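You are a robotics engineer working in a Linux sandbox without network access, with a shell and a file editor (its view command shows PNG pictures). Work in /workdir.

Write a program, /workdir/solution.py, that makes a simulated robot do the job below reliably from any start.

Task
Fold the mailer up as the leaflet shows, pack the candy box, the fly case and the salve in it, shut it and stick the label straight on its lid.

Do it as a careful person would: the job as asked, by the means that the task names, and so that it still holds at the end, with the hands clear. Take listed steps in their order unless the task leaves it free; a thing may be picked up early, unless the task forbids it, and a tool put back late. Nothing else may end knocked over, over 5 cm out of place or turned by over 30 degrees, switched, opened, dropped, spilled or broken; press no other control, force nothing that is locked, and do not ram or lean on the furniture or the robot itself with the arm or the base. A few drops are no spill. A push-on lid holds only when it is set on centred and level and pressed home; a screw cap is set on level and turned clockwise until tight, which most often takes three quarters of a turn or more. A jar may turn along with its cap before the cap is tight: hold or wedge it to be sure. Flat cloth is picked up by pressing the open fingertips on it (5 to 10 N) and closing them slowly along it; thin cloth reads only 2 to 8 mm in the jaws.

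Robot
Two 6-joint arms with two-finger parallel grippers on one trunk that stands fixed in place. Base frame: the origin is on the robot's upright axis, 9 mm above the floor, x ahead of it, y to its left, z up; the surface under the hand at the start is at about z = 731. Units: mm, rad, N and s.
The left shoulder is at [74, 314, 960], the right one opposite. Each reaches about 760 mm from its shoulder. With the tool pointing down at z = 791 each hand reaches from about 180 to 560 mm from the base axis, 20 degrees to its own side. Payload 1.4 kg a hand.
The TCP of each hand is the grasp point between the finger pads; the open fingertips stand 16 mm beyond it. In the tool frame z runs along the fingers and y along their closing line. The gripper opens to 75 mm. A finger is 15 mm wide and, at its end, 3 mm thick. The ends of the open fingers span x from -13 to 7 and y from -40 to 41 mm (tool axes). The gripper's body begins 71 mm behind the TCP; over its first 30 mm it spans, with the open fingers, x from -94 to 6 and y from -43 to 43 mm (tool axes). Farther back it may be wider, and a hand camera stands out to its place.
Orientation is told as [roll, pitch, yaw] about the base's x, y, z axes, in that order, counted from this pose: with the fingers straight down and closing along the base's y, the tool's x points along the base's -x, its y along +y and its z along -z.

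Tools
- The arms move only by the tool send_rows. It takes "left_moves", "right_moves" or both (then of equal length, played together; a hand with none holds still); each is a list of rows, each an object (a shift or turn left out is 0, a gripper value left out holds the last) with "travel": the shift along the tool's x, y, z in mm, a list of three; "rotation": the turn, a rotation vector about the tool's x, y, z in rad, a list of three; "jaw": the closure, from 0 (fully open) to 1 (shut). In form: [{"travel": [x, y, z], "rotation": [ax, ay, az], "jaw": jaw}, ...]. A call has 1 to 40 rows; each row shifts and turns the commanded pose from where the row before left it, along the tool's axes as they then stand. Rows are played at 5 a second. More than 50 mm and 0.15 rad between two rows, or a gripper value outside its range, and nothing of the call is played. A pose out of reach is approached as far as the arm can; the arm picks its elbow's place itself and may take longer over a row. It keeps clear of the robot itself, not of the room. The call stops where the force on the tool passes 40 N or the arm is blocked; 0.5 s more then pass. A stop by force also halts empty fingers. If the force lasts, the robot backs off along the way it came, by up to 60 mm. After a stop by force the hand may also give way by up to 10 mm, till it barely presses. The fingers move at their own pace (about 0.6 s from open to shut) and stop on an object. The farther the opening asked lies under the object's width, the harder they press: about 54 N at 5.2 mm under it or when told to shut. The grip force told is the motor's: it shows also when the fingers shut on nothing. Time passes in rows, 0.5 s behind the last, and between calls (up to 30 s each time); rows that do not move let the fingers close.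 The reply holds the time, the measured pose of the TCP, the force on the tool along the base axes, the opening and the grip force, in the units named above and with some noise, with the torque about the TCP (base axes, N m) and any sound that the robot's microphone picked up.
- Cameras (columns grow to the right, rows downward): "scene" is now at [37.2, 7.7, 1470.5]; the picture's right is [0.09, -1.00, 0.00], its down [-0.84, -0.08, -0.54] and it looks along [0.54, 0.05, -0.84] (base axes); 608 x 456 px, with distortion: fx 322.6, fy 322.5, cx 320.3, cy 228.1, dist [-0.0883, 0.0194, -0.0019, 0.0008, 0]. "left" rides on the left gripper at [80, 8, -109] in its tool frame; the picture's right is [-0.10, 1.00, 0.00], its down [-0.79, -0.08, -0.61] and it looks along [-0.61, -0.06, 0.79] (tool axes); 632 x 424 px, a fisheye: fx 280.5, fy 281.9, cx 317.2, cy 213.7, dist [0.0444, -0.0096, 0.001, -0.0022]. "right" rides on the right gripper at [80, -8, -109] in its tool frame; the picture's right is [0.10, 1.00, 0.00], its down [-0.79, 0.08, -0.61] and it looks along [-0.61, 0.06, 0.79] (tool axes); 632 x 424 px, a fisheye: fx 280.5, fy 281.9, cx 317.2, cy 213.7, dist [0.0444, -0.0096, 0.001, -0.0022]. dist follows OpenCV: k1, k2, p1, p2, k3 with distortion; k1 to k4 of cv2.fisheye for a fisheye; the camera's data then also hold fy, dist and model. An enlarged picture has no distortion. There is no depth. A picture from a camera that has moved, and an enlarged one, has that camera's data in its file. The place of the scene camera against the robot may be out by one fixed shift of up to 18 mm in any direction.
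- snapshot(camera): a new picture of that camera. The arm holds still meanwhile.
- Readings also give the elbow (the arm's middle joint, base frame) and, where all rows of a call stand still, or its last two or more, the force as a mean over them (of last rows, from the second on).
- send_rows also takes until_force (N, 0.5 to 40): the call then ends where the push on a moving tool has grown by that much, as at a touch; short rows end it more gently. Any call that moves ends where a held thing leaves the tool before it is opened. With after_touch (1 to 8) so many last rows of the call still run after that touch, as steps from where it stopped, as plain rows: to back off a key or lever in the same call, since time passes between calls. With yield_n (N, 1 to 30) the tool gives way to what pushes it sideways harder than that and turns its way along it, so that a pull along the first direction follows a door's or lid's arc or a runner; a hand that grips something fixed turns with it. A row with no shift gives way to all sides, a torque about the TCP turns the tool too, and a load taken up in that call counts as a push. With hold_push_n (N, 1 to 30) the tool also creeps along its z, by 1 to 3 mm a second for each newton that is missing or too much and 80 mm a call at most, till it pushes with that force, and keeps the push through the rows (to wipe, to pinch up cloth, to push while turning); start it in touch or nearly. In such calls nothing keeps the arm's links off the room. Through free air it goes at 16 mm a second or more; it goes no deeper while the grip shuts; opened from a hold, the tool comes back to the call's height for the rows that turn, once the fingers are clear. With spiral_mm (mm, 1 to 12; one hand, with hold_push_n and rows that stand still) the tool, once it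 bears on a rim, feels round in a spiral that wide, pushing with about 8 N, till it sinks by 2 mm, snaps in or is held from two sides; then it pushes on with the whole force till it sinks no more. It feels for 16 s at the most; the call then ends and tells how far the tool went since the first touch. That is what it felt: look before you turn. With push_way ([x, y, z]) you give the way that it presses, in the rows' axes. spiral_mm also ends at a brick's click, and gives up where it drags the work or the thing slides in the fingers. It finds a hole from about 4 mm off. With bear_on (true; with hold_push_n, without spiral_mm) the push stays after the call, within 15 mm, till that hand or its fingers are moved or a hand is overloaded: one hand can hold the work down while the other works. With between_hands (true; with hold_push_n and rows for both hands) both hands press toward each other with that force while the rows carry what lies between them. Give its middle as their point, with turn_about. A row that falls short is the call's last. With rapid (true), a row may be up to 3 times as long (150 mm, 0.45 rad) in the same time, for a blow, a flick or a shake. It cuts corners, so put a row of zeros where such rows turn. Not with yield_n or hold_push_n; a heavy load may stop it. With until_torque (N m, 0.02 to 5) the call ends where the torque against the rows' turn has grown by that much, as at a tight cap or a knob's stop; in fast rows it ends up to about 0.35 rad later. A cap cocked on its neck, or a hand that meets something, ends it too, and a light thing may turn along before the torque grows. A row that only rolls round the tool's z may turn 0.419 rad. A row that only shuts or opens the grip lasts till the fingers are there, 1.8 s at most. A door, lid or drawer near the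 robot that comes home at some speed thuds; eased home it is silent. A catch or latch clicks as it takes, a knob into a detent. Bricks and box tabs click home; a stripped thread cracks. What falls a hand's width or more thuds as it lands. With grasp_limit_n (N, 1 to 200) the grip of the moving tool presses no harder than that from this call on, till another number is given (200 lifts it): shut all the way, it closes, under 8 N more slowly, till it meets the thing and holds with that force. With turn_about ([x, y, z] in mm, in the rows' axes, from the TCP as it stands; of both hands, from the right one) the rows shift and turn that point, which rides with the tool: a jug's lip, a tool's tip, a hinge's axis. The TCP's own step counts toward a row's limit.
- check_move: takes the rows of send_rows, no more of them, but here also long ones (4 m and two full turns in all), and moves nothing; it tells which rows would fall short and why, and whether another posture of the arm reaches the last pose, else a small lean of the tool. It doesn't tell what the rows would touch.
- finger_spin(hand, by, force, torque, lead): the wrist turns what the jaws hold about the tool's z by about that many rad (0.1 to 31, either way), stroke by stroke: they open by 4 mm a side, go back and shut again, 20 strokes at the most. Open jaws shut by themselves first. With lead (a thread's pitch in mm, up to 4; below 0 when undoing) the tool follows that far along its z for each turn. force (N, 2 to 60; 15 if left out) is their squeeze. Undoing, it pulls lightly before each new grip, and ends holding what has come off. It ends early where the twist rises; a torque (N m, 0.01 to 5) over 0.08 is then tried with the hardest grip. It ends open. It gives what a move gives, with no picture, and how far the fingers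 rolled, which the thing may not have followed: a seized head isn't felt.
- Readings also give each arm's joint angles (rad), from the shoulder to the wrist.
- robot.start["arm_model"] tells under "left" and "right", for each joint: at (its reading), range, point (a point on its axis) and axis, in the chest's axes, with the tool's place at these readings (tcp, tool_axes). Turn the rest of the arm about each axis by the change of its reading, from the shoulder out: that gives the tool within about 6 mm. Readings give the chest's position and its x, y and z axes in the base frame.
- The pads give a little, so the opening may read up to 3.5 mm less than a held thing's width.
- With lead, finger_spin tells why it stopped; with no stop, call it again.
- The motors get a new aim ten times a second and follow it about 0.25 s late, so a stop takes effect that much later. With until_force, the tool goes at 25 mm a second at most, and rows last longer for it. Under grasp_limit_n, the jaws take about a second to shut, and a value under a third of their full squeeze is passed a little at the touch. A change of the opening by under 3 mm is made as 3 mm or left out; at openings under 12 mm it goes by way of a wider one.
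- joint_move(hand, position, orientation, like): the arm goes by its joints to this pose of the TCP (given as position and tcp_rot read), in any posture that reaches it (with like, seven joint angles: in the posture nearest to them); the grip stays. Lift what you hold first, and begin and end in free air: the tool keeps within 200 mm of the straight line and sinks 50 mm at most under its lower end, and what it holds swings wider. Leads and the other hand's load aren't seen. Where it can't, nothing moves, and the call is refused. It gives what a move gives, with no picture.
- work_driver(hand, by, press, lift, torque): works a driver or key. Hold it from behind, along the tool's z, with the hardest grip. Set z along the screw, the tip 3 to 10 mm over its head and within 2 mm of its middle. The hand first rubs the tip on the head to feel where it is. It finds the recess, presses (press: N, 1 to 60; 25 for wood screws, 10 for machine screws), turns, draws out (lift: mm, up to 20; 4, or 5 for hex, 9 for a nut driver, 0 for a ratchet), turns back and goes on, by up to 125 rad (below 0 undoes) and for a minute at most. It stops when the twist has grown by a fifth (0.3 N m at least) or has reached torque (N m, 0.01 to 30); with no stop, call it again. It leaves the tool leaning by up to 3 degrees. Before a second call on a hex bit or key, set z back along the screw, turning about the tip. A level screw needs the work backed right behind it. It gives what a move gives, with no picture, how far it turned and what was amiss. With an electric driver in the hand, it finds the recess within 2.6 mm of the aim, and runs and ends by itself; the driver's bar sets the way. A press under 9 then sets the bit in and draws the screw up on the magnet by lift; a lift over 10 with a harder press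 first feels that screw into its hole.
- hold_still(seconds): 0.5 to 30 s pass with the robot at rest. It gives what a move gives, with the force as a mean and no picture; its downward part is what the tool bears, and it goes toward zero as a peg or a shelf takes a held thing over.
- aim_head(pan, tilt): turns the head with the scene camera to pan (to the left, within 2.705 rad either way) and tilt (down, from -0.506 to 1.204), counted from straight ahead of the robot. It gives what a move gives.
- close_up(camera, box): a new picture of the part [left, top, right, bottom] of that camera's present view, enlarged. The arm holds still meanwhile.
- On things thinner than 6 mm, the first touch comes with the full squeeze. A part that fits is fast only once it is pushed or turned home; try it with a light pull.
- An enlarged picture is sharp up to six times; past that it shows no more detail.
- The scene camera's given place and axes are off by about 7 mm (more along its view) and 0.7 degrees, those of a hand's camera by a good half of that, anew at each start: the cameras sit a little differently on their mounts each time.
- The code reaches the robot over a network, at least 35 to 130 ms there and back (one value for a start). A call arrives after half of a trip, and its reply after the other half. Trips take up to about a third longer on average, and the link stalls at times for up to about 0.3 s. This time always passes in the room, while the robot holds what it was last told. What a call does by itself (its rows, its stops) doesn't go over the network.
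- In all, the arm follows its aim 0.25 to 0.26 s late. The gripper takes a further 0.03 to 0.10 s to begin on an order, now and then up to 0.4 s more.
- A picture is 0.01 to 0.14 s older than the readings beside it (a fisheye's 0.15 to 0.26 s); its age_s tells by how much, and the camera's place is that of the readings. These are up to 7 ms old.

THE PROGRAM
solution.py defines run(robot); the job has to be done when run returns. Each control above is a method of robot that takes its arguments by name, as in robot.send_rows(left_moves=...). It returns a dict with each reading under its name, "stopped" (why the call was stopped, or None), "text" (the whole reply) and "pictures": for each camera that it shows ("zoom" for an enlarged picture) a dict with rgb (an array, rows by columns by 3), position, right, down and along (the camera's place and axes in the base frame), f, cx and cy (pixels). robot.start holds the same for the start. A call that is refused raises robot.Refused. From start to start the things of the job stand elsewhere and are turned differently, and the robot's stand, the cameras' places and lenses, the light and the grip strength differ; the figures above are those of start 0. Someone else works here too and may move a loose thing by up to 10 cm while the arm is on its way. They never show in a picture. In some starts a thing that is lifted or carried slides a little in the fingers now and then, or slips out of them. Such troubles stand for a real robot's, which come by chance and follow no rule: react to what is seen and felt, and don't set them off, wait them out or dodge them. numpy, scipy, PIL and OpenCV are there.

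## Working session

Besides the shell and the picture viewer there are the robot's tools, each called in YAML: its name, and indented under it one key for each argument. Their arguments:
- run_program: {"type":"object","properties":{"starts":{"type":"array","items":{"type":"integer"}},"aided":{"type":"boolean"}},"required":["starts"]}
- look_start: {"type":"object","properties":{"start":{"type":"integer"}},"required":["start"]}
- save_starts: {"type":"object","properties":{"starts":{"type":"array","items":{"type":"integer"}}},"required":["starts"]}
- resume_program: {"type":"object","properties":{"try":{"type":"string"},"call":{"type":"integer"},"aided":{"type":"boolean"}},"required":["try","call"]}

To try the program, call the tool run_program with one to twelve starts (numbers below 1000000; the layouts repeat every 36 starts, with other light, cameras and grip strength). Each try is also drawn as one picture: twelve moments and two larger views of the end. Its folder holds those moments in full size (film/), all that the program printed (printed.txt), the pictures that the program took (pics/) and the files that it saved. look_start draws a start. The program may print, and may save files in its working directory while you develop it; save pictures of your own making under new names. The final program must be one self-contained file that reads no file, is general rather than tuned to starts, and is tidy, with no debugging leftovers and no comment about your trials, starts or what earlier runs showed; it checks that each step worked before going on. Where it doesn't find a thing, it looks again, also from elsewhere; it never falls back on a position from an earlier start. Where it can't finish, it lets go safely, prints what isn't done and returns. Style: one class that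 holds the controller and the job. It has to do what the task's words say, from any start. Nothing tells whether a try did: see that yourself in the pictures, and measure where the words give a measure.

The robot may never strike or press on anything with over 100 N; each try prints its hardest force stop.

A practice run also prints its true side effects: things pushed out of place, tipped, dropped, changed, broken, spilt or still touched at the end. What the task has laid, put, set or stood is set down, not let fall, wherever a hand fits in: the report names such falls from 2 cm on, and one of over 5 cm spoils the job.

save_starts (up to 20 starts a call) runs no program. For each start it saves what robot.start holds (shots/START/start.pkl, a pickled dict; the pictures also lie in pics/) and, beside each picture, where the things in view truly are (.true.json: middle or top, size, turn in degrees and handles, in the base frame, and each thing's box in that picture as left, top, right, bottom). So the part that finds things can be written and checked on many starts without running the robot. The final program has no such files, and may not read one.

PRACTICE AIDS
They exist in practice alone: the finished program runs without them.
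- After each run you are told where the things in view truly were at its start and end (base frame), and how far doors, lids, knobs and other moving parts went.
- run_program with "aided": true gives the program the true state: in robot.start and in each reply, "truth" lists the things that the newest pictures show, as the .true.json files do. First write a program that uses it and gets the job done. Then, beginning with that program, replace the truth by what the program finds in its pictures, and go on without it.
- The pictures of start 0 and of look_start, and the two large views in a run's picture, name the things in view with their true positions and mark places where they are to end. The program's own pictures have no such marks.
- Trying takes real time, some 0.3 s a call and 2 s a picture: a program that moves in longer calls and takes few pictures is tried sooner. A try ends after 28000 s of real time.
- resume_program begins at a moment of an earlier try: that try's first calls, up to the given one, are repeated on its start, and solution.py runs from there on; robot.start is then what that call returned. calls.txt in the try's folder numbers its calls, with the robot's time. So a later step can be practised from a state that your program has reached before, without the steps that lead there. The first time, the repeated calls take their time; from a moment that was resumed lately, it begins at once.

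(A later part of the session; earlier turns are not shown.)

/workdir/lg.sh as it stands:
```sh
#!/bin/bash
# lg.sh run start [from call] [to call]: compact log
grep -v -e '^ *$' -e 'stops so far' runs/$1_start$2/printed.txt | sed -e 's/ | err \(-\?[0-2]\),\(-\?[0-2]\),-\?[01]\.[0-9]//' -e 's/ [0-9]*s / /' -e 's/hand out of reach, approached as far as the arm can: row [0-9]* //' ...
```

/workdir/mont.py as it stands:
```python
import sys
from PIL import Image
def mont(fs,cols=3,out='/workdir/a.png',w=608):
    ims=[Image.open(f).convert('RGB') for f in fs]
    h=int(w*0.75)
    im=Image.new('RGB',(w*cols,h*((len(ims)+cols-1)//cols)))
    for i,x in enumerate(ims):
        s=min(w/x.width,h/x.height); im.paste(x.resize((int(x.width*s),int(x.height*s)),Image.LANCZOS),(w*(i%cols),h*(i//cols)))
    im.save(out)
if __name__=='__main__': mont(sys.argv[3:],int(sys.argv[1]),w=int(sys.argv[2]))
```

View /workdir/a.png

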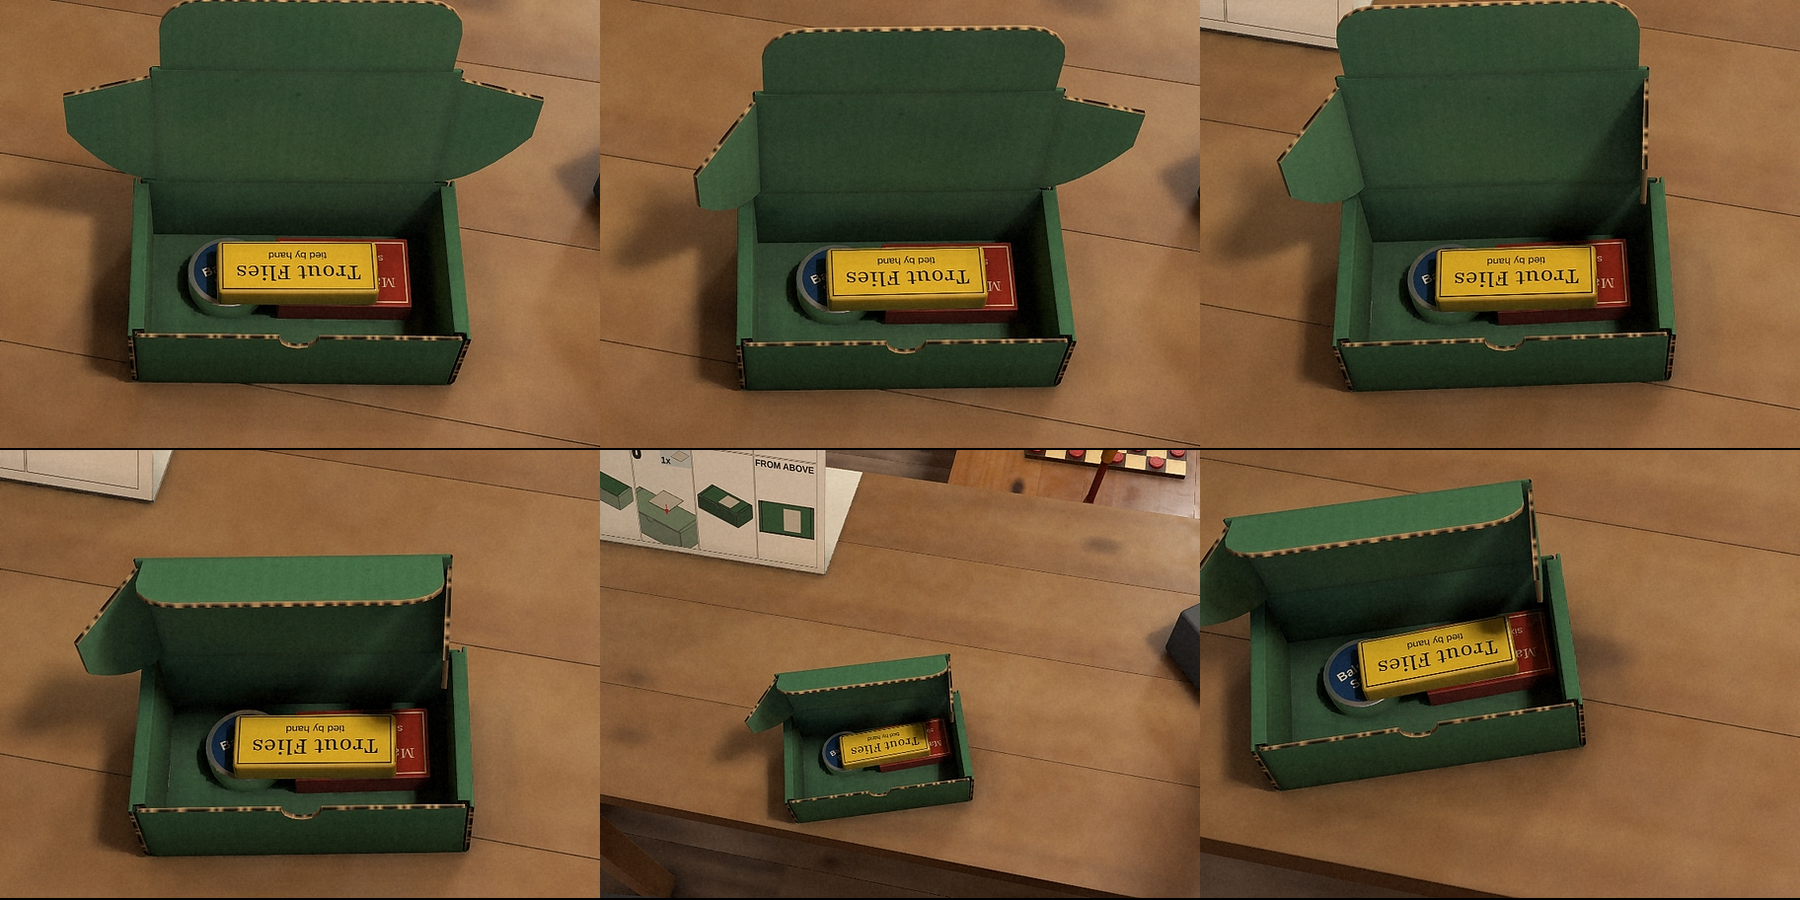

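```bash
cd /workdir && ./lg.sh 084 20 540; echo; ./lg.sh 084 26 | cut -c1-130 | head -70
```

```text
[550 raise_inner_r] Ri~77 at 412,141,8
[567 fold_ear_r_1] Rbe~90 at 411,140,7
[584 fold_ear_r_-] Lt=88~90 Rfe~90 at 411,141,7
[602 pull_side_r] Li=92~90 Ro~43 Ri~36 at 412,140,6
[619 roll_side_r] Ro~50 Rt~44 Ri~55 | err 3,-1,-0.6 at 412,140,6
[633 crease_top_r] Ri~76 at 412,141,6
!647 click
[656 seat_tab_r] Rbe~83 Ro~90 Rt~86 Ri~101 at 413,141,7
[665 press_top_r] at 413,141,7
  # drag candy box [398.1 392.5] [-80 100] (0, 20, 35)
[680 drag_c] Rbe~90 Ri~90 at 412,141,7
  # hand sees candy box True [0.9 1.5] 0
[700 pack_c] at 410,141,6
  # drag salve [209.5 439.5] [100  60] (0, 20, 0)
[714 drag_s] at 409,141,6
  # hand sees salve True [-0.7  0.8] -90
[734 pack_s] at 408,141,7
  # hand sees fly case False [0. 0.] 0
[754 pack_f] at 408,141,7
[762 shift] Lbe~90 Lt=85~90 Rfe=89~90 Ro=90~90 Rt=88~90 Rw=-2~0 at 414,-2,5
[785 fold_wing_l] Li=94~90 Lw=94~96 at 415,-0,5
[792 shift] Lw=85~86 at 410,142,7
  ! 796 left (row 2: the arm would meet the robot's body; short by 5.0 mm and 0.017 rad)
[817 fold_wing_r] Lt=83~90 Li=96~90 Rw~87 at 408,145,7
[828 fold_tuck] lid=7~12 tuck=62~58 at 404,146,6
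  STOP 843 ['steer_tuck:1495', 'fork:1482', 'move:694', 'play:1692'] stopped in row 2 (left hand): the held thing left the tool; the commanded pose is now the measured on
  STOP 852 ['shut_lid:1509', 'go:795', 'move:694', 'play:1692'] stopped in row 6 (left hand): the held thing left the tool; the commanded pose is now the measured one
[858 shut_lid] F=90~88 tuck=54~49 Lw=76~85 | err 3,0,-0.3 at 338,180,15
  STOP 879 ['shut_lid:1509', 'go:795', 'move:694', 'play:1692'] stopped in row 5 (left hand): the held thing left the tool; the commanded pose is now the measured one
[885 shut_lid] B=88~89 lid=-17~10 tuck=122~49 Lw=82~85 Rw=39~86 | err -206,-89,-77.3 tilt20 at 338,180,15
Stopped, as the mailer is not to be seen as it should be. Not done: shutting the lid, sticking the label on.

  # lag [ 3.5 12.9  7.3 13.4  8.5  7.1] [4.6 3.1 6.5 7.3 3.5 4.3]
[29 look] at 379,151,-3
  # left cal 10 [-1.  -0.5  0.2 -0.3] 0.46 0.3
  # lag [ 5.1 16.9 14.1 17.4  7.4  7.2] [ 3.5  5.5 12.8  5.2  6.   3.5]
[51 look] at 379,151,-3
  # right cal 9 [-0.6 -0.5  0.5 -0.1] 0.76 0.0
  # recentre [-13.1  10.1 -14.2] [ -2.   12.3 -13.1]
[71 slide] at 380,115,-4
[81 slide] at 381,114,-4
[94 raise_inner_l] Lt=6~0 Li=70~76 at 380,115,-4
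  # first -29 -7
[107 crease_wall_-] F=25~25 at 379,117,-4
  # first 50 20
[120 crease_wall_1] B=20~20 at 383,121,-4
[142 bend_front] F=86~87 Lfe=-10~-11 Rfe=-10~-11 tilt20 at 384,121,-4
[157 lift_back] B=38~39 at 385,122,-3
[183 bend_back] B~89 Lbe=-12~-12 Lt=3~-0 Rbe~-13 at 384,122,-3
[200 fold_ear_l_1] B~79 Lbe=84~85 at 383,122,-3
[217 fold_ear_l_-] F=78~77 Lfe=89~90 at 383,122,-3
[231 nudge_walls_l] F=86~85 B~88 at 382,122,-2
[248 pull_side_l] Lo=49~46 Lt=5~0 Li=22~33 at 383,123,-2
[265 roll_side_l] Lo=52~48 Lt=29~59 Li=73~45 at 383,122,-2
[282 crease_top_l] Lt=52~59 Li=65~60 at 385,121,-3
[333 seat_tab_l] Lfe=89~99 Lbe=89~77 Lo=90~91 Lt=76~76 Li=103~127 at 385,123,-3
!340 click
[345 press_top_l] F=88~87 Lfe=89~100 Lbe=89~75 Lt=88~83 Li=92~121 at 386,123,-3
[352 shift] B=89~90 at 409,224,14
  ! 354 the left forearm leant on something, up to 6 N
[365 raise_inner_r] at 413,227,11
[378 raise_inner_r] Ri~78 at 417,230,8
  ! 380 the left forearm leant on something, up to 8 N
[396 fold_ear_r_1] Rbe~102 at 412,231,4
  ! 398 the left forearm leant on something, up to 5 N
[414 fold_ear_r_-] Lt=86~89 Li=93~89 Rfe~95 at 416,233,2
  ! 417 the left forearm leant on something, up to 9 N
  ! 418 the left forearm leant on something, up to 5 N
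[434 pull_side_r] Ro~50 Ri~28 at 415,231,1
  ! 437 the left forearm leant on something, up to 7 N
  ! 438 the left forearm leant on something, up to 6 N
[451 roll_side_r] Rfe~89 Rt~32 Ri~55 at 417,230,-0
[466 crease_top_r] at 420,234,-2
  STOP 485 ['seat_tab:1232', 'go:795', 'move:694', 'play:1692'] stopped in row 4 (right hand): the held thing left the tool; the c
  ! 489 the left forearm leant on something, up to 5 N
[517 seat_tab_r] Rbe~91 Rt~62 Ri~148 at 427,236,-5
[534 crease_top_r] Rfe=90~91 Rt~46 Ri~-8 at 430,245,-8
  STOP 543 ['seat_tab:1221', 'go:795', 'move:694', 'play:1692'] stopped in row 2 (right hand): the held thing left the tool; the c
[586 seat_tab_r] Rt~89 Ri~120 at 437,273,-14
[603 crease_top_r] Lbe~89 Rt~42 Ri=7~-3 at 446,286,-14
  STOP 612 ['seat_tab:1221', 'go:795', 'move:694', 'play:1692'] stopped in row 2 (right hand): the held thing left the tool; the c
[655 seat_tab_r] Rfe=94~95 Rbe~100 Rt~83 Ri=-1~101 at 452,291,-18
[669 crease_top_r] Rt~57 Ri=-1~128 at 472,295,-10
  STOP 678 ['seat_tab:1221', 'go:795', 'move:694', 'play:1692'] stopped in row 2 (right hand): the held thing left the tool; the c
[723 seat_tab_r] F=90~88 Rt~85 Ri~101 at 480,300,-9
Stopped, as the tab of the mailer's right side does not click. Not done: folding it up, packing, shutting the lid, sticking the la
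```

```bash
cd /workdir && ./lg.sh 084 28 | cut -c1-130 | head -80; cat tt.py
```

```text
  # lag [ 2.8 13.2  8.7  9.8  9.7  9.1] [1.2 2.7 2.9 3.8 5.3 2.1]
[29 look] at 521,35,117
  # left cal 10 [-2.5 -0.6  1.2 -0.8] 0.50 0.3
  # lag [ 2.3 14.2  7.1 10.3  8.2  9. ] [ 2.   4.6 11.6  7.8  6.9  3.4]
[51 look] at 521,35,117
  # right cal 9 [-0.5  0.   0.9 -0.7] 0.50 0.1
  # recentre [-17.7  -5.5 -16.3] [-18.3  -8.7  -5.8]
[70 slide] at 587,8,117
[80 slide] at 611,20,89
[90 slide] at 591,23,65
[101 slide] at 596,23,45
[111 slide] at 586,48,27
[121 slide] at 582,51,26
[131 slide] at 578,55,25
[142 slide] at 483,79,30
[152 slide] at 448,75,22
[162 slide] at 429,73,14
[172 slide] at 420,73,9
[182 slide] at 413,71,6
[195 raise_inner_l] Lt=7~0 Li=68~76 at 413,71,6
  # first -29 -3
[208 crease_wall_-] F=25~25 at 415,74,7
  # first 50 -14
[221 crease_wall_1] B~19 at 416,78,7
[243 bend_front] F=89~91 Lfe=-18~-17 Rfe=-18~-19 tilt20 at 420,79,7
[258 lift_back] B~40 at 419,79,9
[284 bend_back] B~91 Lbe=-16~-16 Rbe~-16 at 421,79,9
[301 fold_ear_l_1] F=87~86 B~78 Lbe=84~86 Lt=4~-0 at 422,79,8
[321 fold_ear_l_-] F=79~78 Lfe=93~94 at 422,79,8
  ! 327 the right forearm leant on something, up to 4 N
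[335 nudge_walls_l] F~88 B~88 at 420,81,11
[355 pull_side_l] Lo=50~49 Li=22~32 at 420,81,11
[372 roll_side_l] Lfe=89~91 Lt=28~50 Li=70~51 at 420,82,11
[387 crease_top_l] Lo=52~53 Lt=52~47 Li=64~72 at 420,81,11
!401 click
[410 seat_tab_l] Lbe=89~79 Lo=90~90 Lt=78~91 Li=101~102 at 422,82,11
[419 press_top_l] Lbe=89~79 Lt=89~97 Li=90~97 at 422,82,11
[426 shift] F=89~89 Lt=88~89 Li=92~89 at 426,156,8
[439 raise_inner_r] Ri~79 at 427,156,8
[456 fold_ear_r_1] Rbe~90 at 428,156,8
[474 fold_ear_r_-] Rfe~88 at 428,156,8
  STOP 488 ['pull_side:1184', 'go:795', 'move:694', 'play:1692'] stopped in row 2 (left hand): the force on the tool passed its li
[493 pull_side_r] Ro~43 Ri~42 at 428,178,7
[510 roll_side_r] Ro~50 Rt~40 Ri~57 at 429,178,7
[524 crease_top_r] Ri~77 at 430,178,7
  STOP 535 ['seat_tab:1222', 'go:795', 'move:694', 'play:1692'] stopped in row 3 (right hand): the held thing left the tool; the c
!545 click
[553 seat_tab_r] Rbe~82 Ro~90 Rt~115 Ri~70 at 431,178,6
[561 press_top_r] Rt~89 Ri~97 at 431,178,6
  # hand sees candy box False [0. 0.] 0
[581 pack_c] Rbe~90 Ri~90 at 431,177,7
  # hand sees salve True [-1.5  0.5] -45
  ! 587 left (row 2: the arm would meet the robot's body; short by 15.0 mm and 0.0 rad)
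  ! 588 left (row 1: the arm would meet the robot's body; short by 19.0 mm and 0.0 rad)
  ! 589 left (row 1: the arm would meet the robot's body; short by 24.0 mm and 0.017 rad)
  ! 590 left (row 1: the arm would meet the robot's body; short by 22.0 mm and 0.0 rad)
  ! 591 left (row 1: the arm would meet the robot's body; short by 21.0 mm and 0.0 rad)
  ! 592 left (row 1: the arm would meet the robot's body; short by 19.0 mm and 0.0 rad)
  ! 593 left (row 1: the arm would meet the robot's body; short by 36.0 mm and 0.14 rad)
  ! 595 left (row 11: joint 4 at its end (1 is at the shoulder); short by 19.0 mm and 0.122 rad)
  ! 596 left (row 1: joint 4 at its end (1 is at the shoulder); short by 16.0 mm and 0.105 rad)
  ! 597 left (row 1: joint 4 at its end (1 is at the shoulder); short by 16.0 mm and 0.105 rad)
[600 pack_s] at 431,177,7
  # hand sees salve True [-0.3  1.7] -60
  ! 606 left (row 2: the arm would meet the robot's body; short by 12.0 mm and 0.0 rad)
  ! 607 left (row 1: the arm would meet the robot's body; short by 19.0 mm and 0.0 rad)
  ! 608 left (row 1: the arm would meet the robot's body; short by 22.0 mm and 0.017 rad)
  ! 609 left (row 1: the arm would meet the robot's body; short by 20.0 mm and 0.017 rad)
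  ! 610 left (row 1: the arm would meet the robot's body; short by 18.0 mm and 0.017 rad)
  ! 611 left (row 1: the arm would meet the robot's body; short by 17.0 mm and 0.017 rad)
  ! 612 left (row 1: the arm would meet the robot's body; short by 37.0 mm and 0.14 rad)
  ! 614 left (row 12: joint 4 at its end (1 is at the shoulder); short by 9.0 mm and 0.052 rad)
  ! 615 left (row 1: joint 4 at its end (1 is at the shoulder); short by 14.0 mm and 0.105 rad)
  ! 616 left (row 1: joint 4 at its end (1 is at the shoulder); short by 13.0 mm and 0.105 rad)
  ! 617 left (row 1: joint 4 at its end (1 is at the shoulder); short by 13.0 mm and 0.105 rad)
[620 pack_s] at 431,177,7
  # drag salve [228.1 291.2] [80 20] (100, 0, 0)
  ! 626 left (row 17: the arm would meet the robot's body; short by 19.0 mm and 0.0 rad)
  ! 634 left (row 16: joint 4 at its end (1 is at the shoulder); short by 3.0 mm and 0.017 rad)
[637 drag_s] at 431,177,7
import pickle,sys,time
from PIL import Image
for f in ('base.py','card.py','vis.py','track.py'): exec(open(f).read())
np.set_printoptions(precision=1,suppress=True,linewidth=200)
LONG={'F':'front','B':'back','lid':'lid','tuck':'tuck',**{a+k:b+' '+v for a,b in (('L','left'),('R','right')) for k,v in dict(fe='front ear',be='back ear',w='wing',o='outer',t='top',i='inner').items()}}
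SH={v:k for k,v in LONG.items()}
def draw(pic,T,shapes,z=1):
    im=cv2.resize(pic['rgb'],None,fx=z,fy=z)
    for s,c in zip(shapes,[(255,0,0),(255,255,0)]):
        p,n,seen=(a[0] for a in rim_pixels(pic,T,s[None],np.ones(len(RIM),bool))); seen=seen>0
        for q,m in zip((p[seen]+.5)*z-.5,n[seen]): cv2.line(im,tuple(np.round(q).astype(int).tolist()),tuple(np.round(q-3*m).astype(int).tolist()),c,1)
    return im
def old(i):
    d=D[i]; pic=dict(d['pic']); pic['rgb']=np.array(Image.open(d['f']).convert('RGB')); t=d['told']
    m=re.search(r'\[([-\d.]+), ([-\d.]+), ([-\d.]+)\] ([-\d.]+)',d['rest'])
    if m: t={**t,'x':float(m[1]),'y':float(m[2]),'z':float(m[3]),'yaw':float(m[4])+90}
    T=pic['T']@W@frame([t['x'],t.get('y',0),0],turn([0,0,1],t.get('yaw',0)))
    return pic,T,np.array([0]+[t.get(SH[n],0) for n in NAMES[1:]]+[0,0.])
D,W=pickle.load(open('data29.pkl','rb'))
if __name__=='__main__':
    print(len(RIM)); r=[]
    for i in range(len(D)):
        try: pic,T,s=old(i)
        except KeyError: continue
        p,n,seen=(a[0] for a in rim_pixels(pic,T,s[None],np.ones(len(RIM),bool))); seen=seen>0
        g=sample(greenness(pic),(p-4*n)[seen][None])[0]; r.append(((g>0.06).mean(),i))
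    r.sort(reverse=True); print([(i,D[i]['f'][5:8],round(a,2)) for a,i in r[:60]])
```

```bash
cd /workdir && ls runs/084_start26 | grep -v -e '^v_' -e state; ls runs/084_start26/film; rm -f a.png; python3 mont.py 3 600 runs/084_start26/film/*0[0]*.* runs/084_start26/film/*06*.* runs/084_start26/v_466*.png runs/084_start28/film/*00*.* runs/084_start28/film/*01*.* runs/084_start28/film/*02*.* ; awk '$1>=435 && $1<=466' runs/084_start26/trace.txt | cut -c1-150;  awk '$1>=484 && $1<=490' runs/084_start28/trace.txt | cut -c1-150
```

```text
calls.txt
film
film.png
pics
printed.txt
solution.py
trace.txt
00_0s.png
01_43s.png
02_68s.png
03_107s.png
04_181s.png
05_287s.png
06_444s.png
07_579s.png
08_718s.png
09_842s.png
10_1040s.png
11_1258s.png
435 roll_side:3 L -30,51,105 e -1,3,-2 F 1,-0,2 w0.0 | 
436 roll_side:3 L -6,34,8 e 2,1,1 F 1,1,3 w0.0 | x=428
437 roll_side:3 L -5,33,5 e 3,-0,3 F -1,-0,13 w0.0 | y=232
438 roll_side:4 R -4,200,132 e -4,-1,0 F -4,6,0 w54.0 | 
439 roll_side:4 R -5,185,70 e -5,3,-7 F -2,2,1 w54.0 | 
440 roll_side:6 R -2,153,83 e -2,2,-2 F -3,3,0 w54.0 | Rt=35
441 roll_side:6 R -2,114,85 e -2,2,-3 F -6,9,0 w54.0 | Ro=78 Rt=46 Ri=1
442 roll_side:6 R -2,88,78 e -2,2,-2 F -4,6,0 w54.0 | Ro=90 Rt=53
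443 roll_side:6 R 2,75,66 e 2,-1,1 F -3,6,1 w54.0 | Rt=70 Ri=5
444 roll_side:6 R 4,70,57 e 4,-3,8 F -2,2,2 w54.0 | Rt=79
445 roll_side:6 R 3,72,44 e 3,-1,7 F -0,2,1 w48.1 | Rt=98 Ri=8
446 roll_side:6 R 3,75,41 e 3,-2,11 F -1,2,2 w40.3 | Rbe=99 Ri=18
447 roll_side:6 R 4,79,39 e 4,-3,15 F 1,-3,3 w31.1 | Rbe=96 Ri=34
448 roll_side:7 R 6,88,38 e 6,-1,20 F 1,-3,7 w14.4 | Rbe=94 Rt=86 Ri=78
449 roll_side:8 R -1,149,104 e -1,-1,-6 F 4,-5,1 w75.1 | Rt=45 Ri=40
450 withdraw:5 L -173,171,252 e -1,-1,0 F 0,-0,-2 w0.0  R -188,628,249 e -1,1,-4 F -3,-2,-4 w75.1 | 
452 crease_top:5 L -26,50,105 e 3,2,-2 F -2,1,2 w0.0 | 
453 crease_top:5 L -5,34,7 e 3,1,-0 F 0,1,3 w0.0 | Rfe=89 x=431 y=234 yaw=-2
454 crease_top:5 L 3,35,8 e 11,2,7 F 1,2,20 w0.0 | 
455 crease_top:6 R -3,181,103 e -3,-3,-4 F -4,4,1 w0.0 | 
456 crease_top:6 R 0,135,60 e 0,-1,-1 F -5,4,2 w0.0 | Ro=49
457 settle:9 R -4,137,57 e -4,0,-4 F 0,-0,-0 w0.0 | 
458 settle:9 R -0,137,61 e -0,-0,0 F -2,1,-2 w0.0 | 
459 crease_top:8 R -6,128,49 e -6,-2,-2 F -6,7,5 w0.0 | Ro=47 Rt=59 Ri=43
460 crease_top:9 R -2,85,61 e -2,-4,-2 F -4,7,4 w0.0 | Rbe=90 Ro=90 Rt=67 Ri=41
461 crease_top:11 R -0,81,62 e -0,-8,2 F -1,3,10 w0.0 | Rt=77
462 withdraw:5 L -180,168,251 e -2,-1,-1 F 1,-0,-2 w0.0 | Rt=79
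463 crease_top:13 R 3,76,63 e 3,-13,3 F -0,2,14 w0.0 | Rt=92
464 crease_top:14 R -3,150,104 e -3,-0,-6 F 6,-10,-0 w0.0 | Ro=52 Rt=46 y=236
465 withdraw:5 R -175,632,251 e -0,1,-1 F -2,-1,-1 w0.0 | 
484 pull_side:6 R -1,106,96 e -1,-3,-1 F -5,8,-1 w2.1 | Rt=4 Ri=3
485 pull_side:6 R 3,105,99 e 3,16,-1 F -4,14,1 w2.1 | 
486 pull_side:6 R 2,104,99 e 2,15,-1 F -6,15,-2 w2.3 | z=739
489 let_go:1 L -5,32,10 e -0,3,-1 F 1,0,-0 w15.1  R 6,102,99 e 0,0,0 F -0,0,-0 w17.2 | Rt=6 Ri=29 y=174 z=737
490 withdraw:5 L -155,263,262 e -3,-5,4 F -0,-2,-2 w15.1  R -266,522,251 e -2,-2,-7 F -4,-2,-3 w17.2 | 
```

View /workdir/a.png

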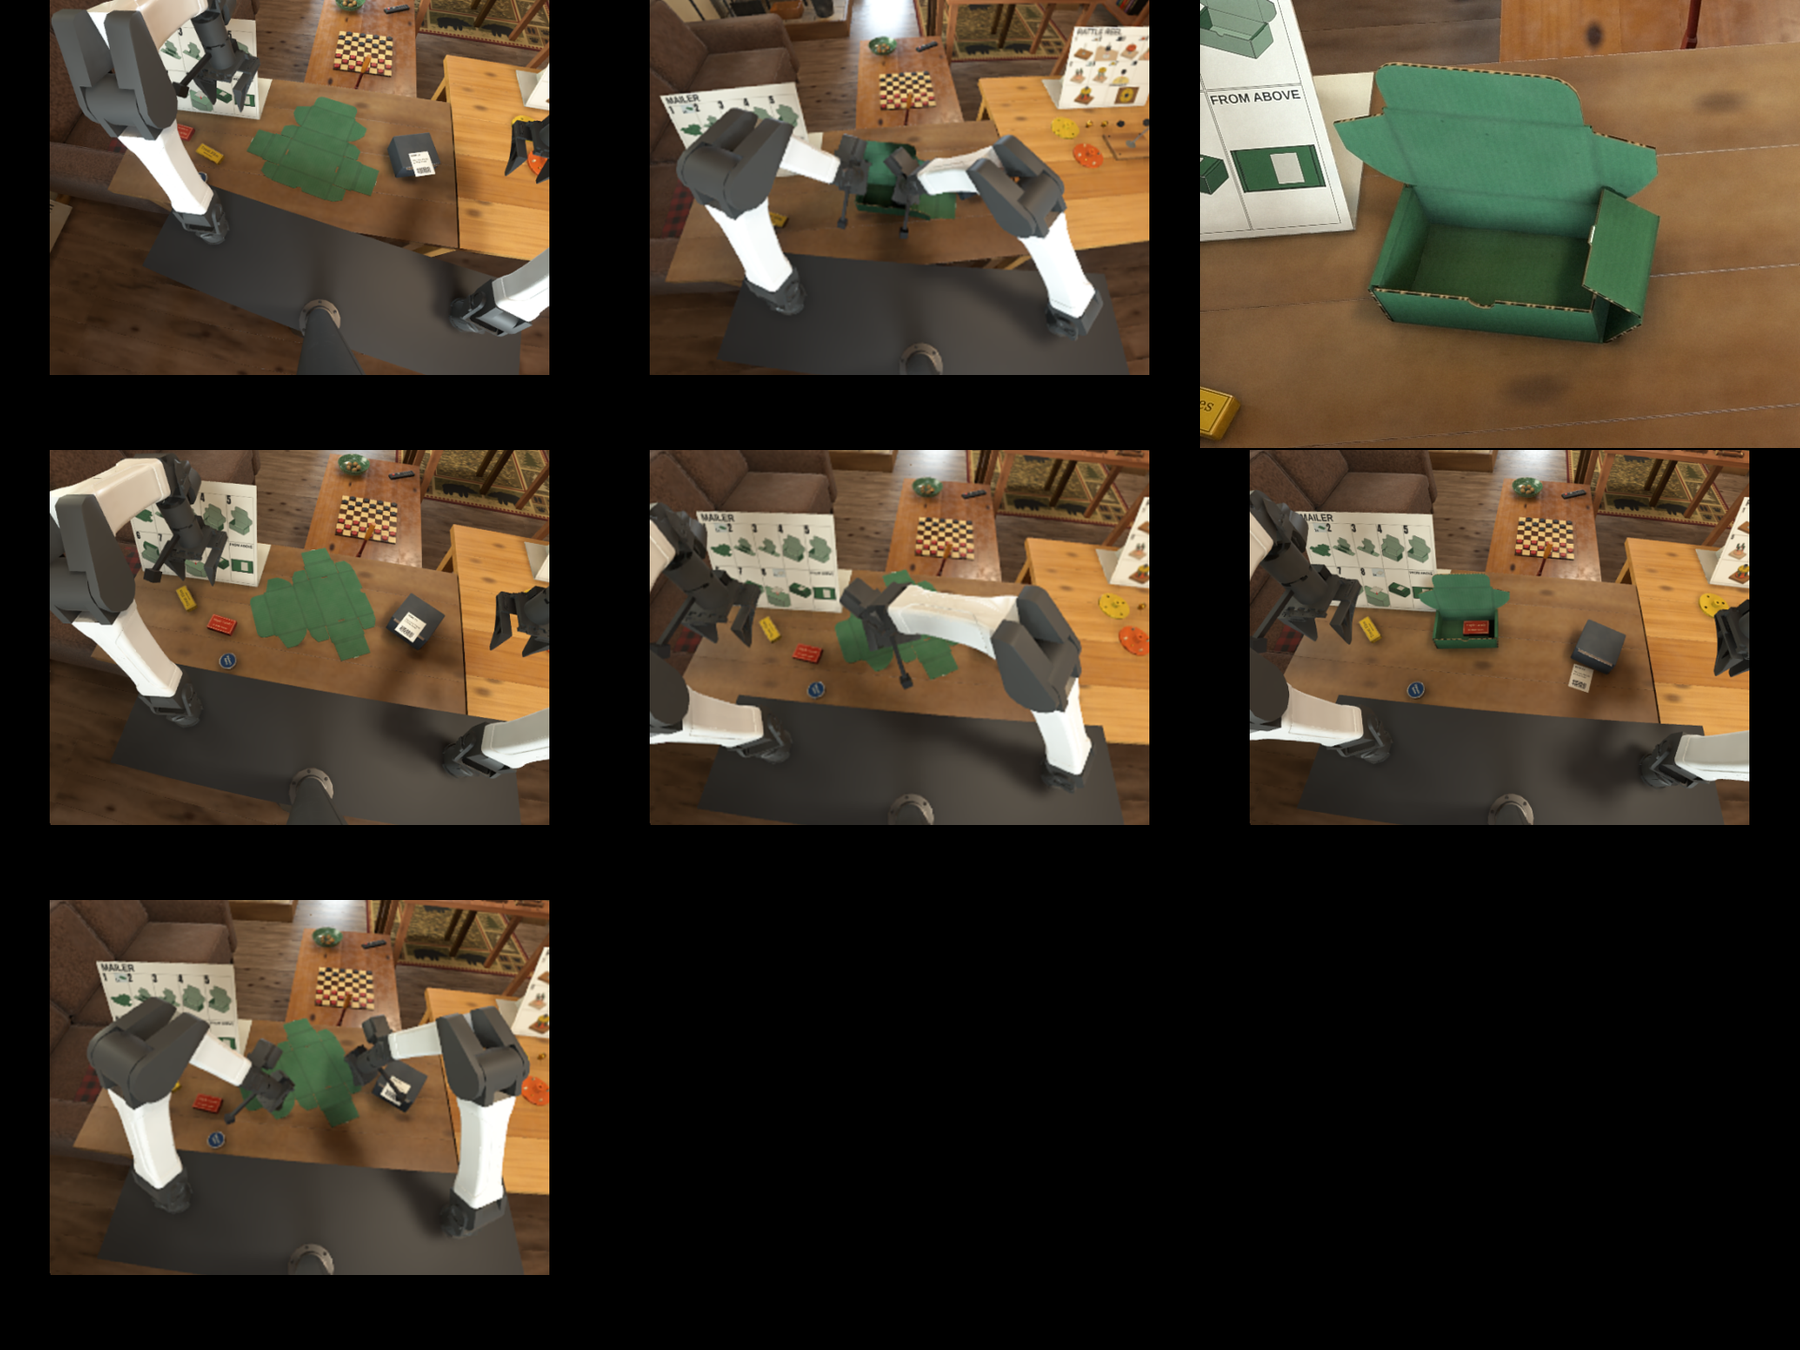

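```bash
cd /workdir && grep -n -A32 '^def string' base.py | cut -c1-190; cat off.py all.py; cat things.py
```

```text
169:def string(a, b, radius, count):
170-    return np.c_[np.linspace(a, b, count), np.full(count, radius)]
171-
172-
173-HAND_BALLS = np.vstack([string([-44, 0, -100], [-44, 0, -166], 33, 4), string([-10, 0, -118], [65, 0, -118], 8, 6),
174-                        [[86, 0, -118, 20]], string([-3, 0, 8], [-8, 0, -60], 9, 6), string([-3, 0, 8], [-78, 0, -62], 9, 8)]
175-                       + [string([x, -33, -78], [x, 33, -78], 13, 4) for x in (-4, -30, -58, -84)])
176-
177-
178-def arm_balls(arm, q):
179-    """Balls (x, y, z, radius) that fill the hand, the wrist and the forearm."""
180-    T, J, points = forward(arm, q)
181-    hub = put(T, [-44, 0, -166])
182-    out = unit(points[4] - hub)
183-    balls = np.vstack([np.c_[put(T, HAND_BALLS[:, :3]), HAND_BALLS[:, 3]], string(points[2], points[3], 45, 7),
184-                       string(hub + 40 * out, hub + 72 * out, 36, 2), string(points[3], hub + 40 * out, 38, 3)])
185-    balls[:, :3] = put(true_tool(arm, q) @ inv(T), balls[:, :3])
186-    return balls
187-
188-
189-def ball_gap(a, b):
190-    return float((np.linalg.norm(a[:, None, :3] - b[None, :, :3], axis=2) - a[:, None, 3] - b[None, :, 3]).min())
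import os,pickle,glob,sys,itertools,time
FILES='base card vis track things c1 c2 c3 c4'.split()
def source(): return ''.join(open(f+'.py').read()+('' if f[0]=='c' and f!='card' else '\n\n') for f in FILES)
exec(compile(source(),'SRC','exec'))
np.set_printoptions(precision=1,suppress=True,linewidth=200)
from scipy.spatial import cKDTree
LONG={'F':'front','B':'back','lid':'lid','tuck':'tuck',**{a+k:b+' '+v for a,b in (('L','left'),('R','right')) for k,v in dict(fe='front ear',be='back ear',w='wing',o='outer',t='top',i='inner').items()}}
SH={v:k for k,v in LONG.items()}
LAY=pickle.load(open('lay.pkl','rb'))
START=pickle.load(open('shots/0/start.pkl','rb'))
class Rb:
    start=START; Refused=KeyError
    def __getattr__(s,k): return lambda **kw: START
class Dry(Packer):
    "records per step: worst reach miss, arm-arm gap, obstacle gap, balls in box frame"
    def __init__(s,x=440,y=0,a=0,lay=None,z=741):
        Packer.__init__(s,Rb()); s.log={}; s.lay=lay; s.begin('init'); s.move(PARK); s.adrift=False
        if lay is not None:
            l=LAY[lay]; t=l['T']['label']; s.leaflet=l['leaf']; s.table=l['E']; s.feeder=frame(t['centre'],turn(UP,t['yaw']+90)); z=l['box'][2,3]
        s.box=s.work=frame([x,y,z],turn(UP,a)); s.log={}
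    def begin(s,n): s.cur=s.log.setdefault(n,dict(miss=0,gap=99,obs=99,balls=[],rows=0))
    def note(s,*a):
        if a[0]=='drag': print(a[1][0],a[2].round(),a[3],end='')
        if a[0]=='label by': s.lab='%s%d:%.0f'%(a[1][0],*a[2:])
    def find(s,n):
        t=LAY[s.lay]['T'][n]; return s.__dict__.setdefault('moved',{}).get(n,frame(t['centre'],turn(UP,t['yaw']+90*(n=='label'))))
    def drag(s,n,thing,taken):
        Packer.drag(s,n,thing,taken); s.moved[n]=frame(put(s.goal['left'],END)-60*UP,thing[:3,:3])
    def look(s,*a): return None
    def hand_view(s,h): return 1
    def patch_near(s,pic,n,p,*a): return s.find(n) if pic else frame(p)
    def pack(s,n,t): s.w=GOODS[n][0]; Packer.pack(s,n,t)
    def opening(s,h): return s.__dict__.get('w',1)
    def place_box(s,room): Packer.place_box(s,room); s.where(room)
    def where(s,room): print('(%.0f,%.0f,%.0f|%.0f)'%(*s.box[:2,3],heading(s.box),s.drawbacks([s.box],room)[0]),end='')
    def aim(s,h): return (s.q[h],s.goal[h],s.push[h])
    def play(s,plan,jaw,rest=0,**k):
        c=s.cur; n=len(next(iter(plan.values()))); c['rows']+=n+3+rest
        B={h:arm_balls(s.arm[h],s.q[h]) for h in HANDS}
        f=sys._getframe()
        while f.f_code.co_name in('play','move','go','come','sweep','bend','press','hold'): f=f.f_back
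        for i in range(n-1,-1,-2):
            for h in plan:
                q,g,p=plan[h][i]; B[h]=b=arm_balls(s.arm[h],q); D=inv(g)@true_tool(s.arm[h],q,p)
                m=np.hypot(np.linalg.norm(D[:3,3]),57*np.linalg.norm(rotvec(D))); o=s.clearance(b)
                if m>c['miss']: c['miss']=m; c['miss@']=(h[0],f.f_lineno)
                if o<c['obs']: c['obs']=o; c['obs@']=(h[0],f.f_lineno)
                c['balls'].append(np.c_[put(inv(s.box),b[:,:3]),b[:,3]])
            g=ball_gap(*B.values())
            if g<c['gap']: c['gap']=g; c['gap@']=f.f_lineno
    def bend(s,hand,place,angles,tilt,*a,**k): s.sweep(hand,place,angles,tilt); s.cur['rows']+=3*len(angles)
    def settle(s,*a): pass
    def anchor(s): pass
    def tool(s,h): return s.goal[h]
    def attempt(s,e,step,*a):
        s.begin(step.__name__+''.join(str(x)[0] for x in a if not isinstance(x,np.ndarray))); Packer.attempt(s,e,step,*a); s.clicks=1
    def survey(s,e): s.folds.update(e)
    def wait(s,t): s.cur['rows']+=5*t
    def report(s,miss=3,gap=5,obs=5): return ' '.join(n+':'+','.join('%s%.0f'%(k[0],c[k]) for k,bad in (('miss',c['miss']>miss),('gap',c['gap']<gap),('obs',c['obs']<obs)) if bad) for n,c in s.log.items() if c['miss']>miss or c['gap']<gap or c['obs']<obs)
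exec(open('off.py').read())
for s in map(int,sys.argv[1:]):
    j=Dry(lay=s); j.box=LAY[s]['box']; print(s,end=' ')
    try:
        j.place_blank(); j.where(FOR_BLANK); j.fold_up(); j.pack_all(); j.shut()
    except RuntimeError as e: print(e,end=' ')
    print('',*[n for n in j.log if 'drag' in n],j.__dict__.get('lab'),j.report(5,5,5),'%.0fs'%sum(c['rows']/5 for c in j.log.values()))
# For each thing: the length and width of its patch, the height at which the patch's middle is seen,
# what sets its log colour apart, and the range in which the border to its surroundings may lie.
PATCHES = {
    "candy box": ((82, 52), 8, lambda r, g, b: r - np.maximum(g, b), (0.2, 1.1)),
    "fly case": ((96, 40), 8, lambda r, g, b: np.minimum(r, g) - b - np.maximum(r - g - 0.5, 0), (0.3, 1.4)),
    "salve": ((46, 44), 15, lambda r, g, b: b - np.maximum(r, g), (-0.2, 0.4)),
    "label": ((75, 60), 73.5, lambda r, g, b: np.minimum(r, b), (4.3, 5.5)),
}


def top_view(pic, plane, halves, cell):
    """The picture laid on the plane z = 0 of a frame: log colours, and each cell's place in the world."""
    x, y = np.meshgrid(*[np.arange(-half, half + cell / 2, cell) for half in halves])
    places = put(plane, np.dstack([x, y, 0 * x]))
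    return np.log(sample(pic["rgb"], project(pic, put(pic["T"], places))) + np.float32(8)), places


def disc(size):
    return cv2.getStructuringElement(cv2.MORPH_ELLIPSE, (1 + 2 * round(size / 2),) * 2)


def find_patch(pic, name, plane, halves, slack=14):
    """The frame on the plane (x along the length) of the patch that has this thing's size at the most borders."""
    cell = max(max(halves) / 330, 0.5)
    size, _, tint, borders = PATCHES[name]
    view, places = top_view(pic, plane, halves, cell)
    view, hits = tint(*np.moveaxis(view, -1, 0)), []
    for border in np.linspace(*borders, 16):
        mask = cv2.morphologyEx((view > border).astype(np.uint8), cv2.MORPH_CLOSE, disc(3 / cell))
        for contour in cv2.findContours(mask, cv2.RETR_LIST, cv2.CHAIN_APPROX_SIMPLE)[0]:
            if cv2.contourArea(contour) * cell**2 < np.prod(size):
                cv2.drawContours(mask, [contour], 0, 1, -1)
        mask = cv2.morphologyEx(mask, cv2.MORPH_OPEN, disc(20 / cell))
        for contour in cv2.findContours(mask, cv2.RETR_LIST, cv2.CHAIN_APPROX_SIMPLE)[0]:
            centre, sides, angle = cv2.minAreaRect(places[contour[:, 0, 1], contour[:, 0, 0], :2].astype(np.float32))
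            full = cv2.contourArea(contour) * cell**2 > 0.72 * np.prod(sides)
            if full and np.linalg.norm(np.sort(sides)[::-1] + cell - size) < slack:
                hits.append([*centre, (angle + 90 * (sides[0] > sides[1])) % 180 - 90])
    groups = [[other for other in hits if np.linalg.norm(np.subtract(other, hit)[:2]) < 10] for hit in hits[::-1]]
    group = max(groups, key=len, default=[])
    pic['dbg']=len(group)
    if len(group) < 2:
        return None
    x, y, angle = group[len(group) // 2]
    return frame([x, y, plane[2, 3]], turn([0, 0, 1], angle))


def find_table(pic, near):
    """A frame on the table's front edge (x into the table), which lies before the point near."""
    best = (-np.inf, None)
    for angle in range(-20, 21):
        plane = frame(near, turn([0, 0, 1], angle)) @ frame([-220, 0, 0])
        red = top_view(pic, plane, (160, 400), 4)[0][..., 0]
        rise = np.clip(red[:, 4:] - red[:, :-4], -0.5, 0.5).mean(0)
        if rise.max() > best[0]:
            best = (rise.max(), plane @ frame([4 * (rise.argmax() - 38), 0, 0]))
    return best[1]


def find_leaflet(pic, table):
    """A frame at the right front corner of the white leaflet, which stands at the table's back."""
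    wood = np.median(top_view(pic, table @ frame([150, 0, 0]), (140, 450), 8)[0], (0, 1))
    corner = np.full((56, 26), -1, np.float32)
    corner[6:, 6:] = 0.2
    corner[6:9, 6:] = corner[6:, 6:9] = 1
    best = (-np.inf, None)
    for angle in range(-12, 13, 3):
        plane = table @ frame([360, 250, 0], turn([0, 0, 1], angle))
        view, places = top_view(pic, plane, (180, 300), 4)
        r, g, b = np.moveaxis(view - wood, -1, 0)
        paper = np.clip((b - r) / 0.35, 0, 1) * np.clip((r + 0.3) / 0.25, 0, 1)
        _, score, _, (column, row) = cv2.minMaxLoc(cv2.matchTemplate(paper, corner, cv2.TM_CCORR))
        if score > best[0]:
            best = (score, frame(places[row + 6, column + 6], plane[:3, :3]))
    return best[1]
```

```bash
cd /workdir && cat tr.py; for r in 07 08; do ls runs/$r*/v_*.pkl | wc -l; done; grep -n -A8 '^def greenness' vis.py; grep -n OUTLINE *.py | grep -v solution | cut -c1-160
```

```text
# re-run survey on saved looks, compare with truth (from pkl + trace)
exec(open('off.py').read())
from PIL import Image
SHORT={'mailer front wall':'F','mailer back wall':'B','mailer lid':'lid','mailer tuck flap':'tuck'}
for _a,_b in (('left','L'),('right','R')):
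    SHORT.update({f'mailer {_a} front ear':_b+'fe',f'mailer {_a} back ear':_b+'be',f'mailer {_a} outer wall':_b+'o',f'mailer {_a} wall top':_b+'t',f'mailer {_a} inner wall':_b+'i',f'mailer {_a} lid wing':_b+'w'})
def load(f):
    d=pickle.load(open(f[:-4]+'.pkl','rb')); d['pic']['rgb']=np.array(Image.open(f[:-4]+'.png').convert('RGB')); return d
def resurvey(f):
    d=load(f); j=Packer(Rb()); b=d['before']; j.box,j.folds,j.locked=b['box'],b['folds'],b['locked']; j.look=lambda *a:d['pic']; j.note=lambda *a:None
    if j.locked: j.locked|={'back'}; j.folds['back']=89.5
    try: j.survey(b['expected'])
    except RuntimeError: print('FAIL',end=' ')
    return j,d
def drawn(j,d):
    im=d['pic']['rgb'].copy(); p,n,seen=rim_pixels(d['pic'],d['pic']['T']@j.box,np.array([[0,*j.folds.values(),0,0]]),np.ones(len(RIM),bool))
    for q in p[0][seen[0]>0]: cv2.circle(im,tuple(int(v+.5) for v in q),1,(255,0,255),-1)
    return im
if __name__=='__main__':
  for f in sys.argv[1:]:
    j,d=resurvey(f); t={v:d['truth'][k]['now'] for k,v in SHORT.items() if k in d['truth']}
    print(f[5:-4],*['%s=%.0f'%(SH[k],v)+('(%.0f)'%t[SH[k]] if SH[k] in t else '') for k,v in j.folds.items() if k not in j.locked and abs(v)>3])
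17
751
22:def greenness(pic):
23-    if "green" not in pic:
24-        rgb = cv2.GaussianBlur(pic["rgb"].astype(np.float32), (0, 0), 0.7)
25-        pic["green"] = (rgb[..., 1] - rgb[..., 0]) / (rgb[..., 1] + rgb[..., 0] + 20)
26-    return pic["green"]
27-
28-
29-def find_edges(pic, T, points, normals, reach):
30-    """Where green gives way to wood near the projected points: pixels, normals, which were found."""
vis.py:1:HALF_OUTLINE = [(-98.5, 0), (-100.5, 6.5), (-104.5, 10), (-109, 11.3), (-109, 90), (-107, 92), (-105.5, 113),
vis.py:7:OUTLINE = np.array(HALF_OUTLINE + [(x, -y) for x, y in HALF_OUTLINE[:0:-1]], float)
vis.py:50:    points, normals = along_edges(OUTLINE)
vis.py:76:        cv2.fillPoly(shape, [np.round(OUTLINE @ R[:2, :2].T / cell + 60).astype(np.int32)], 1)
```

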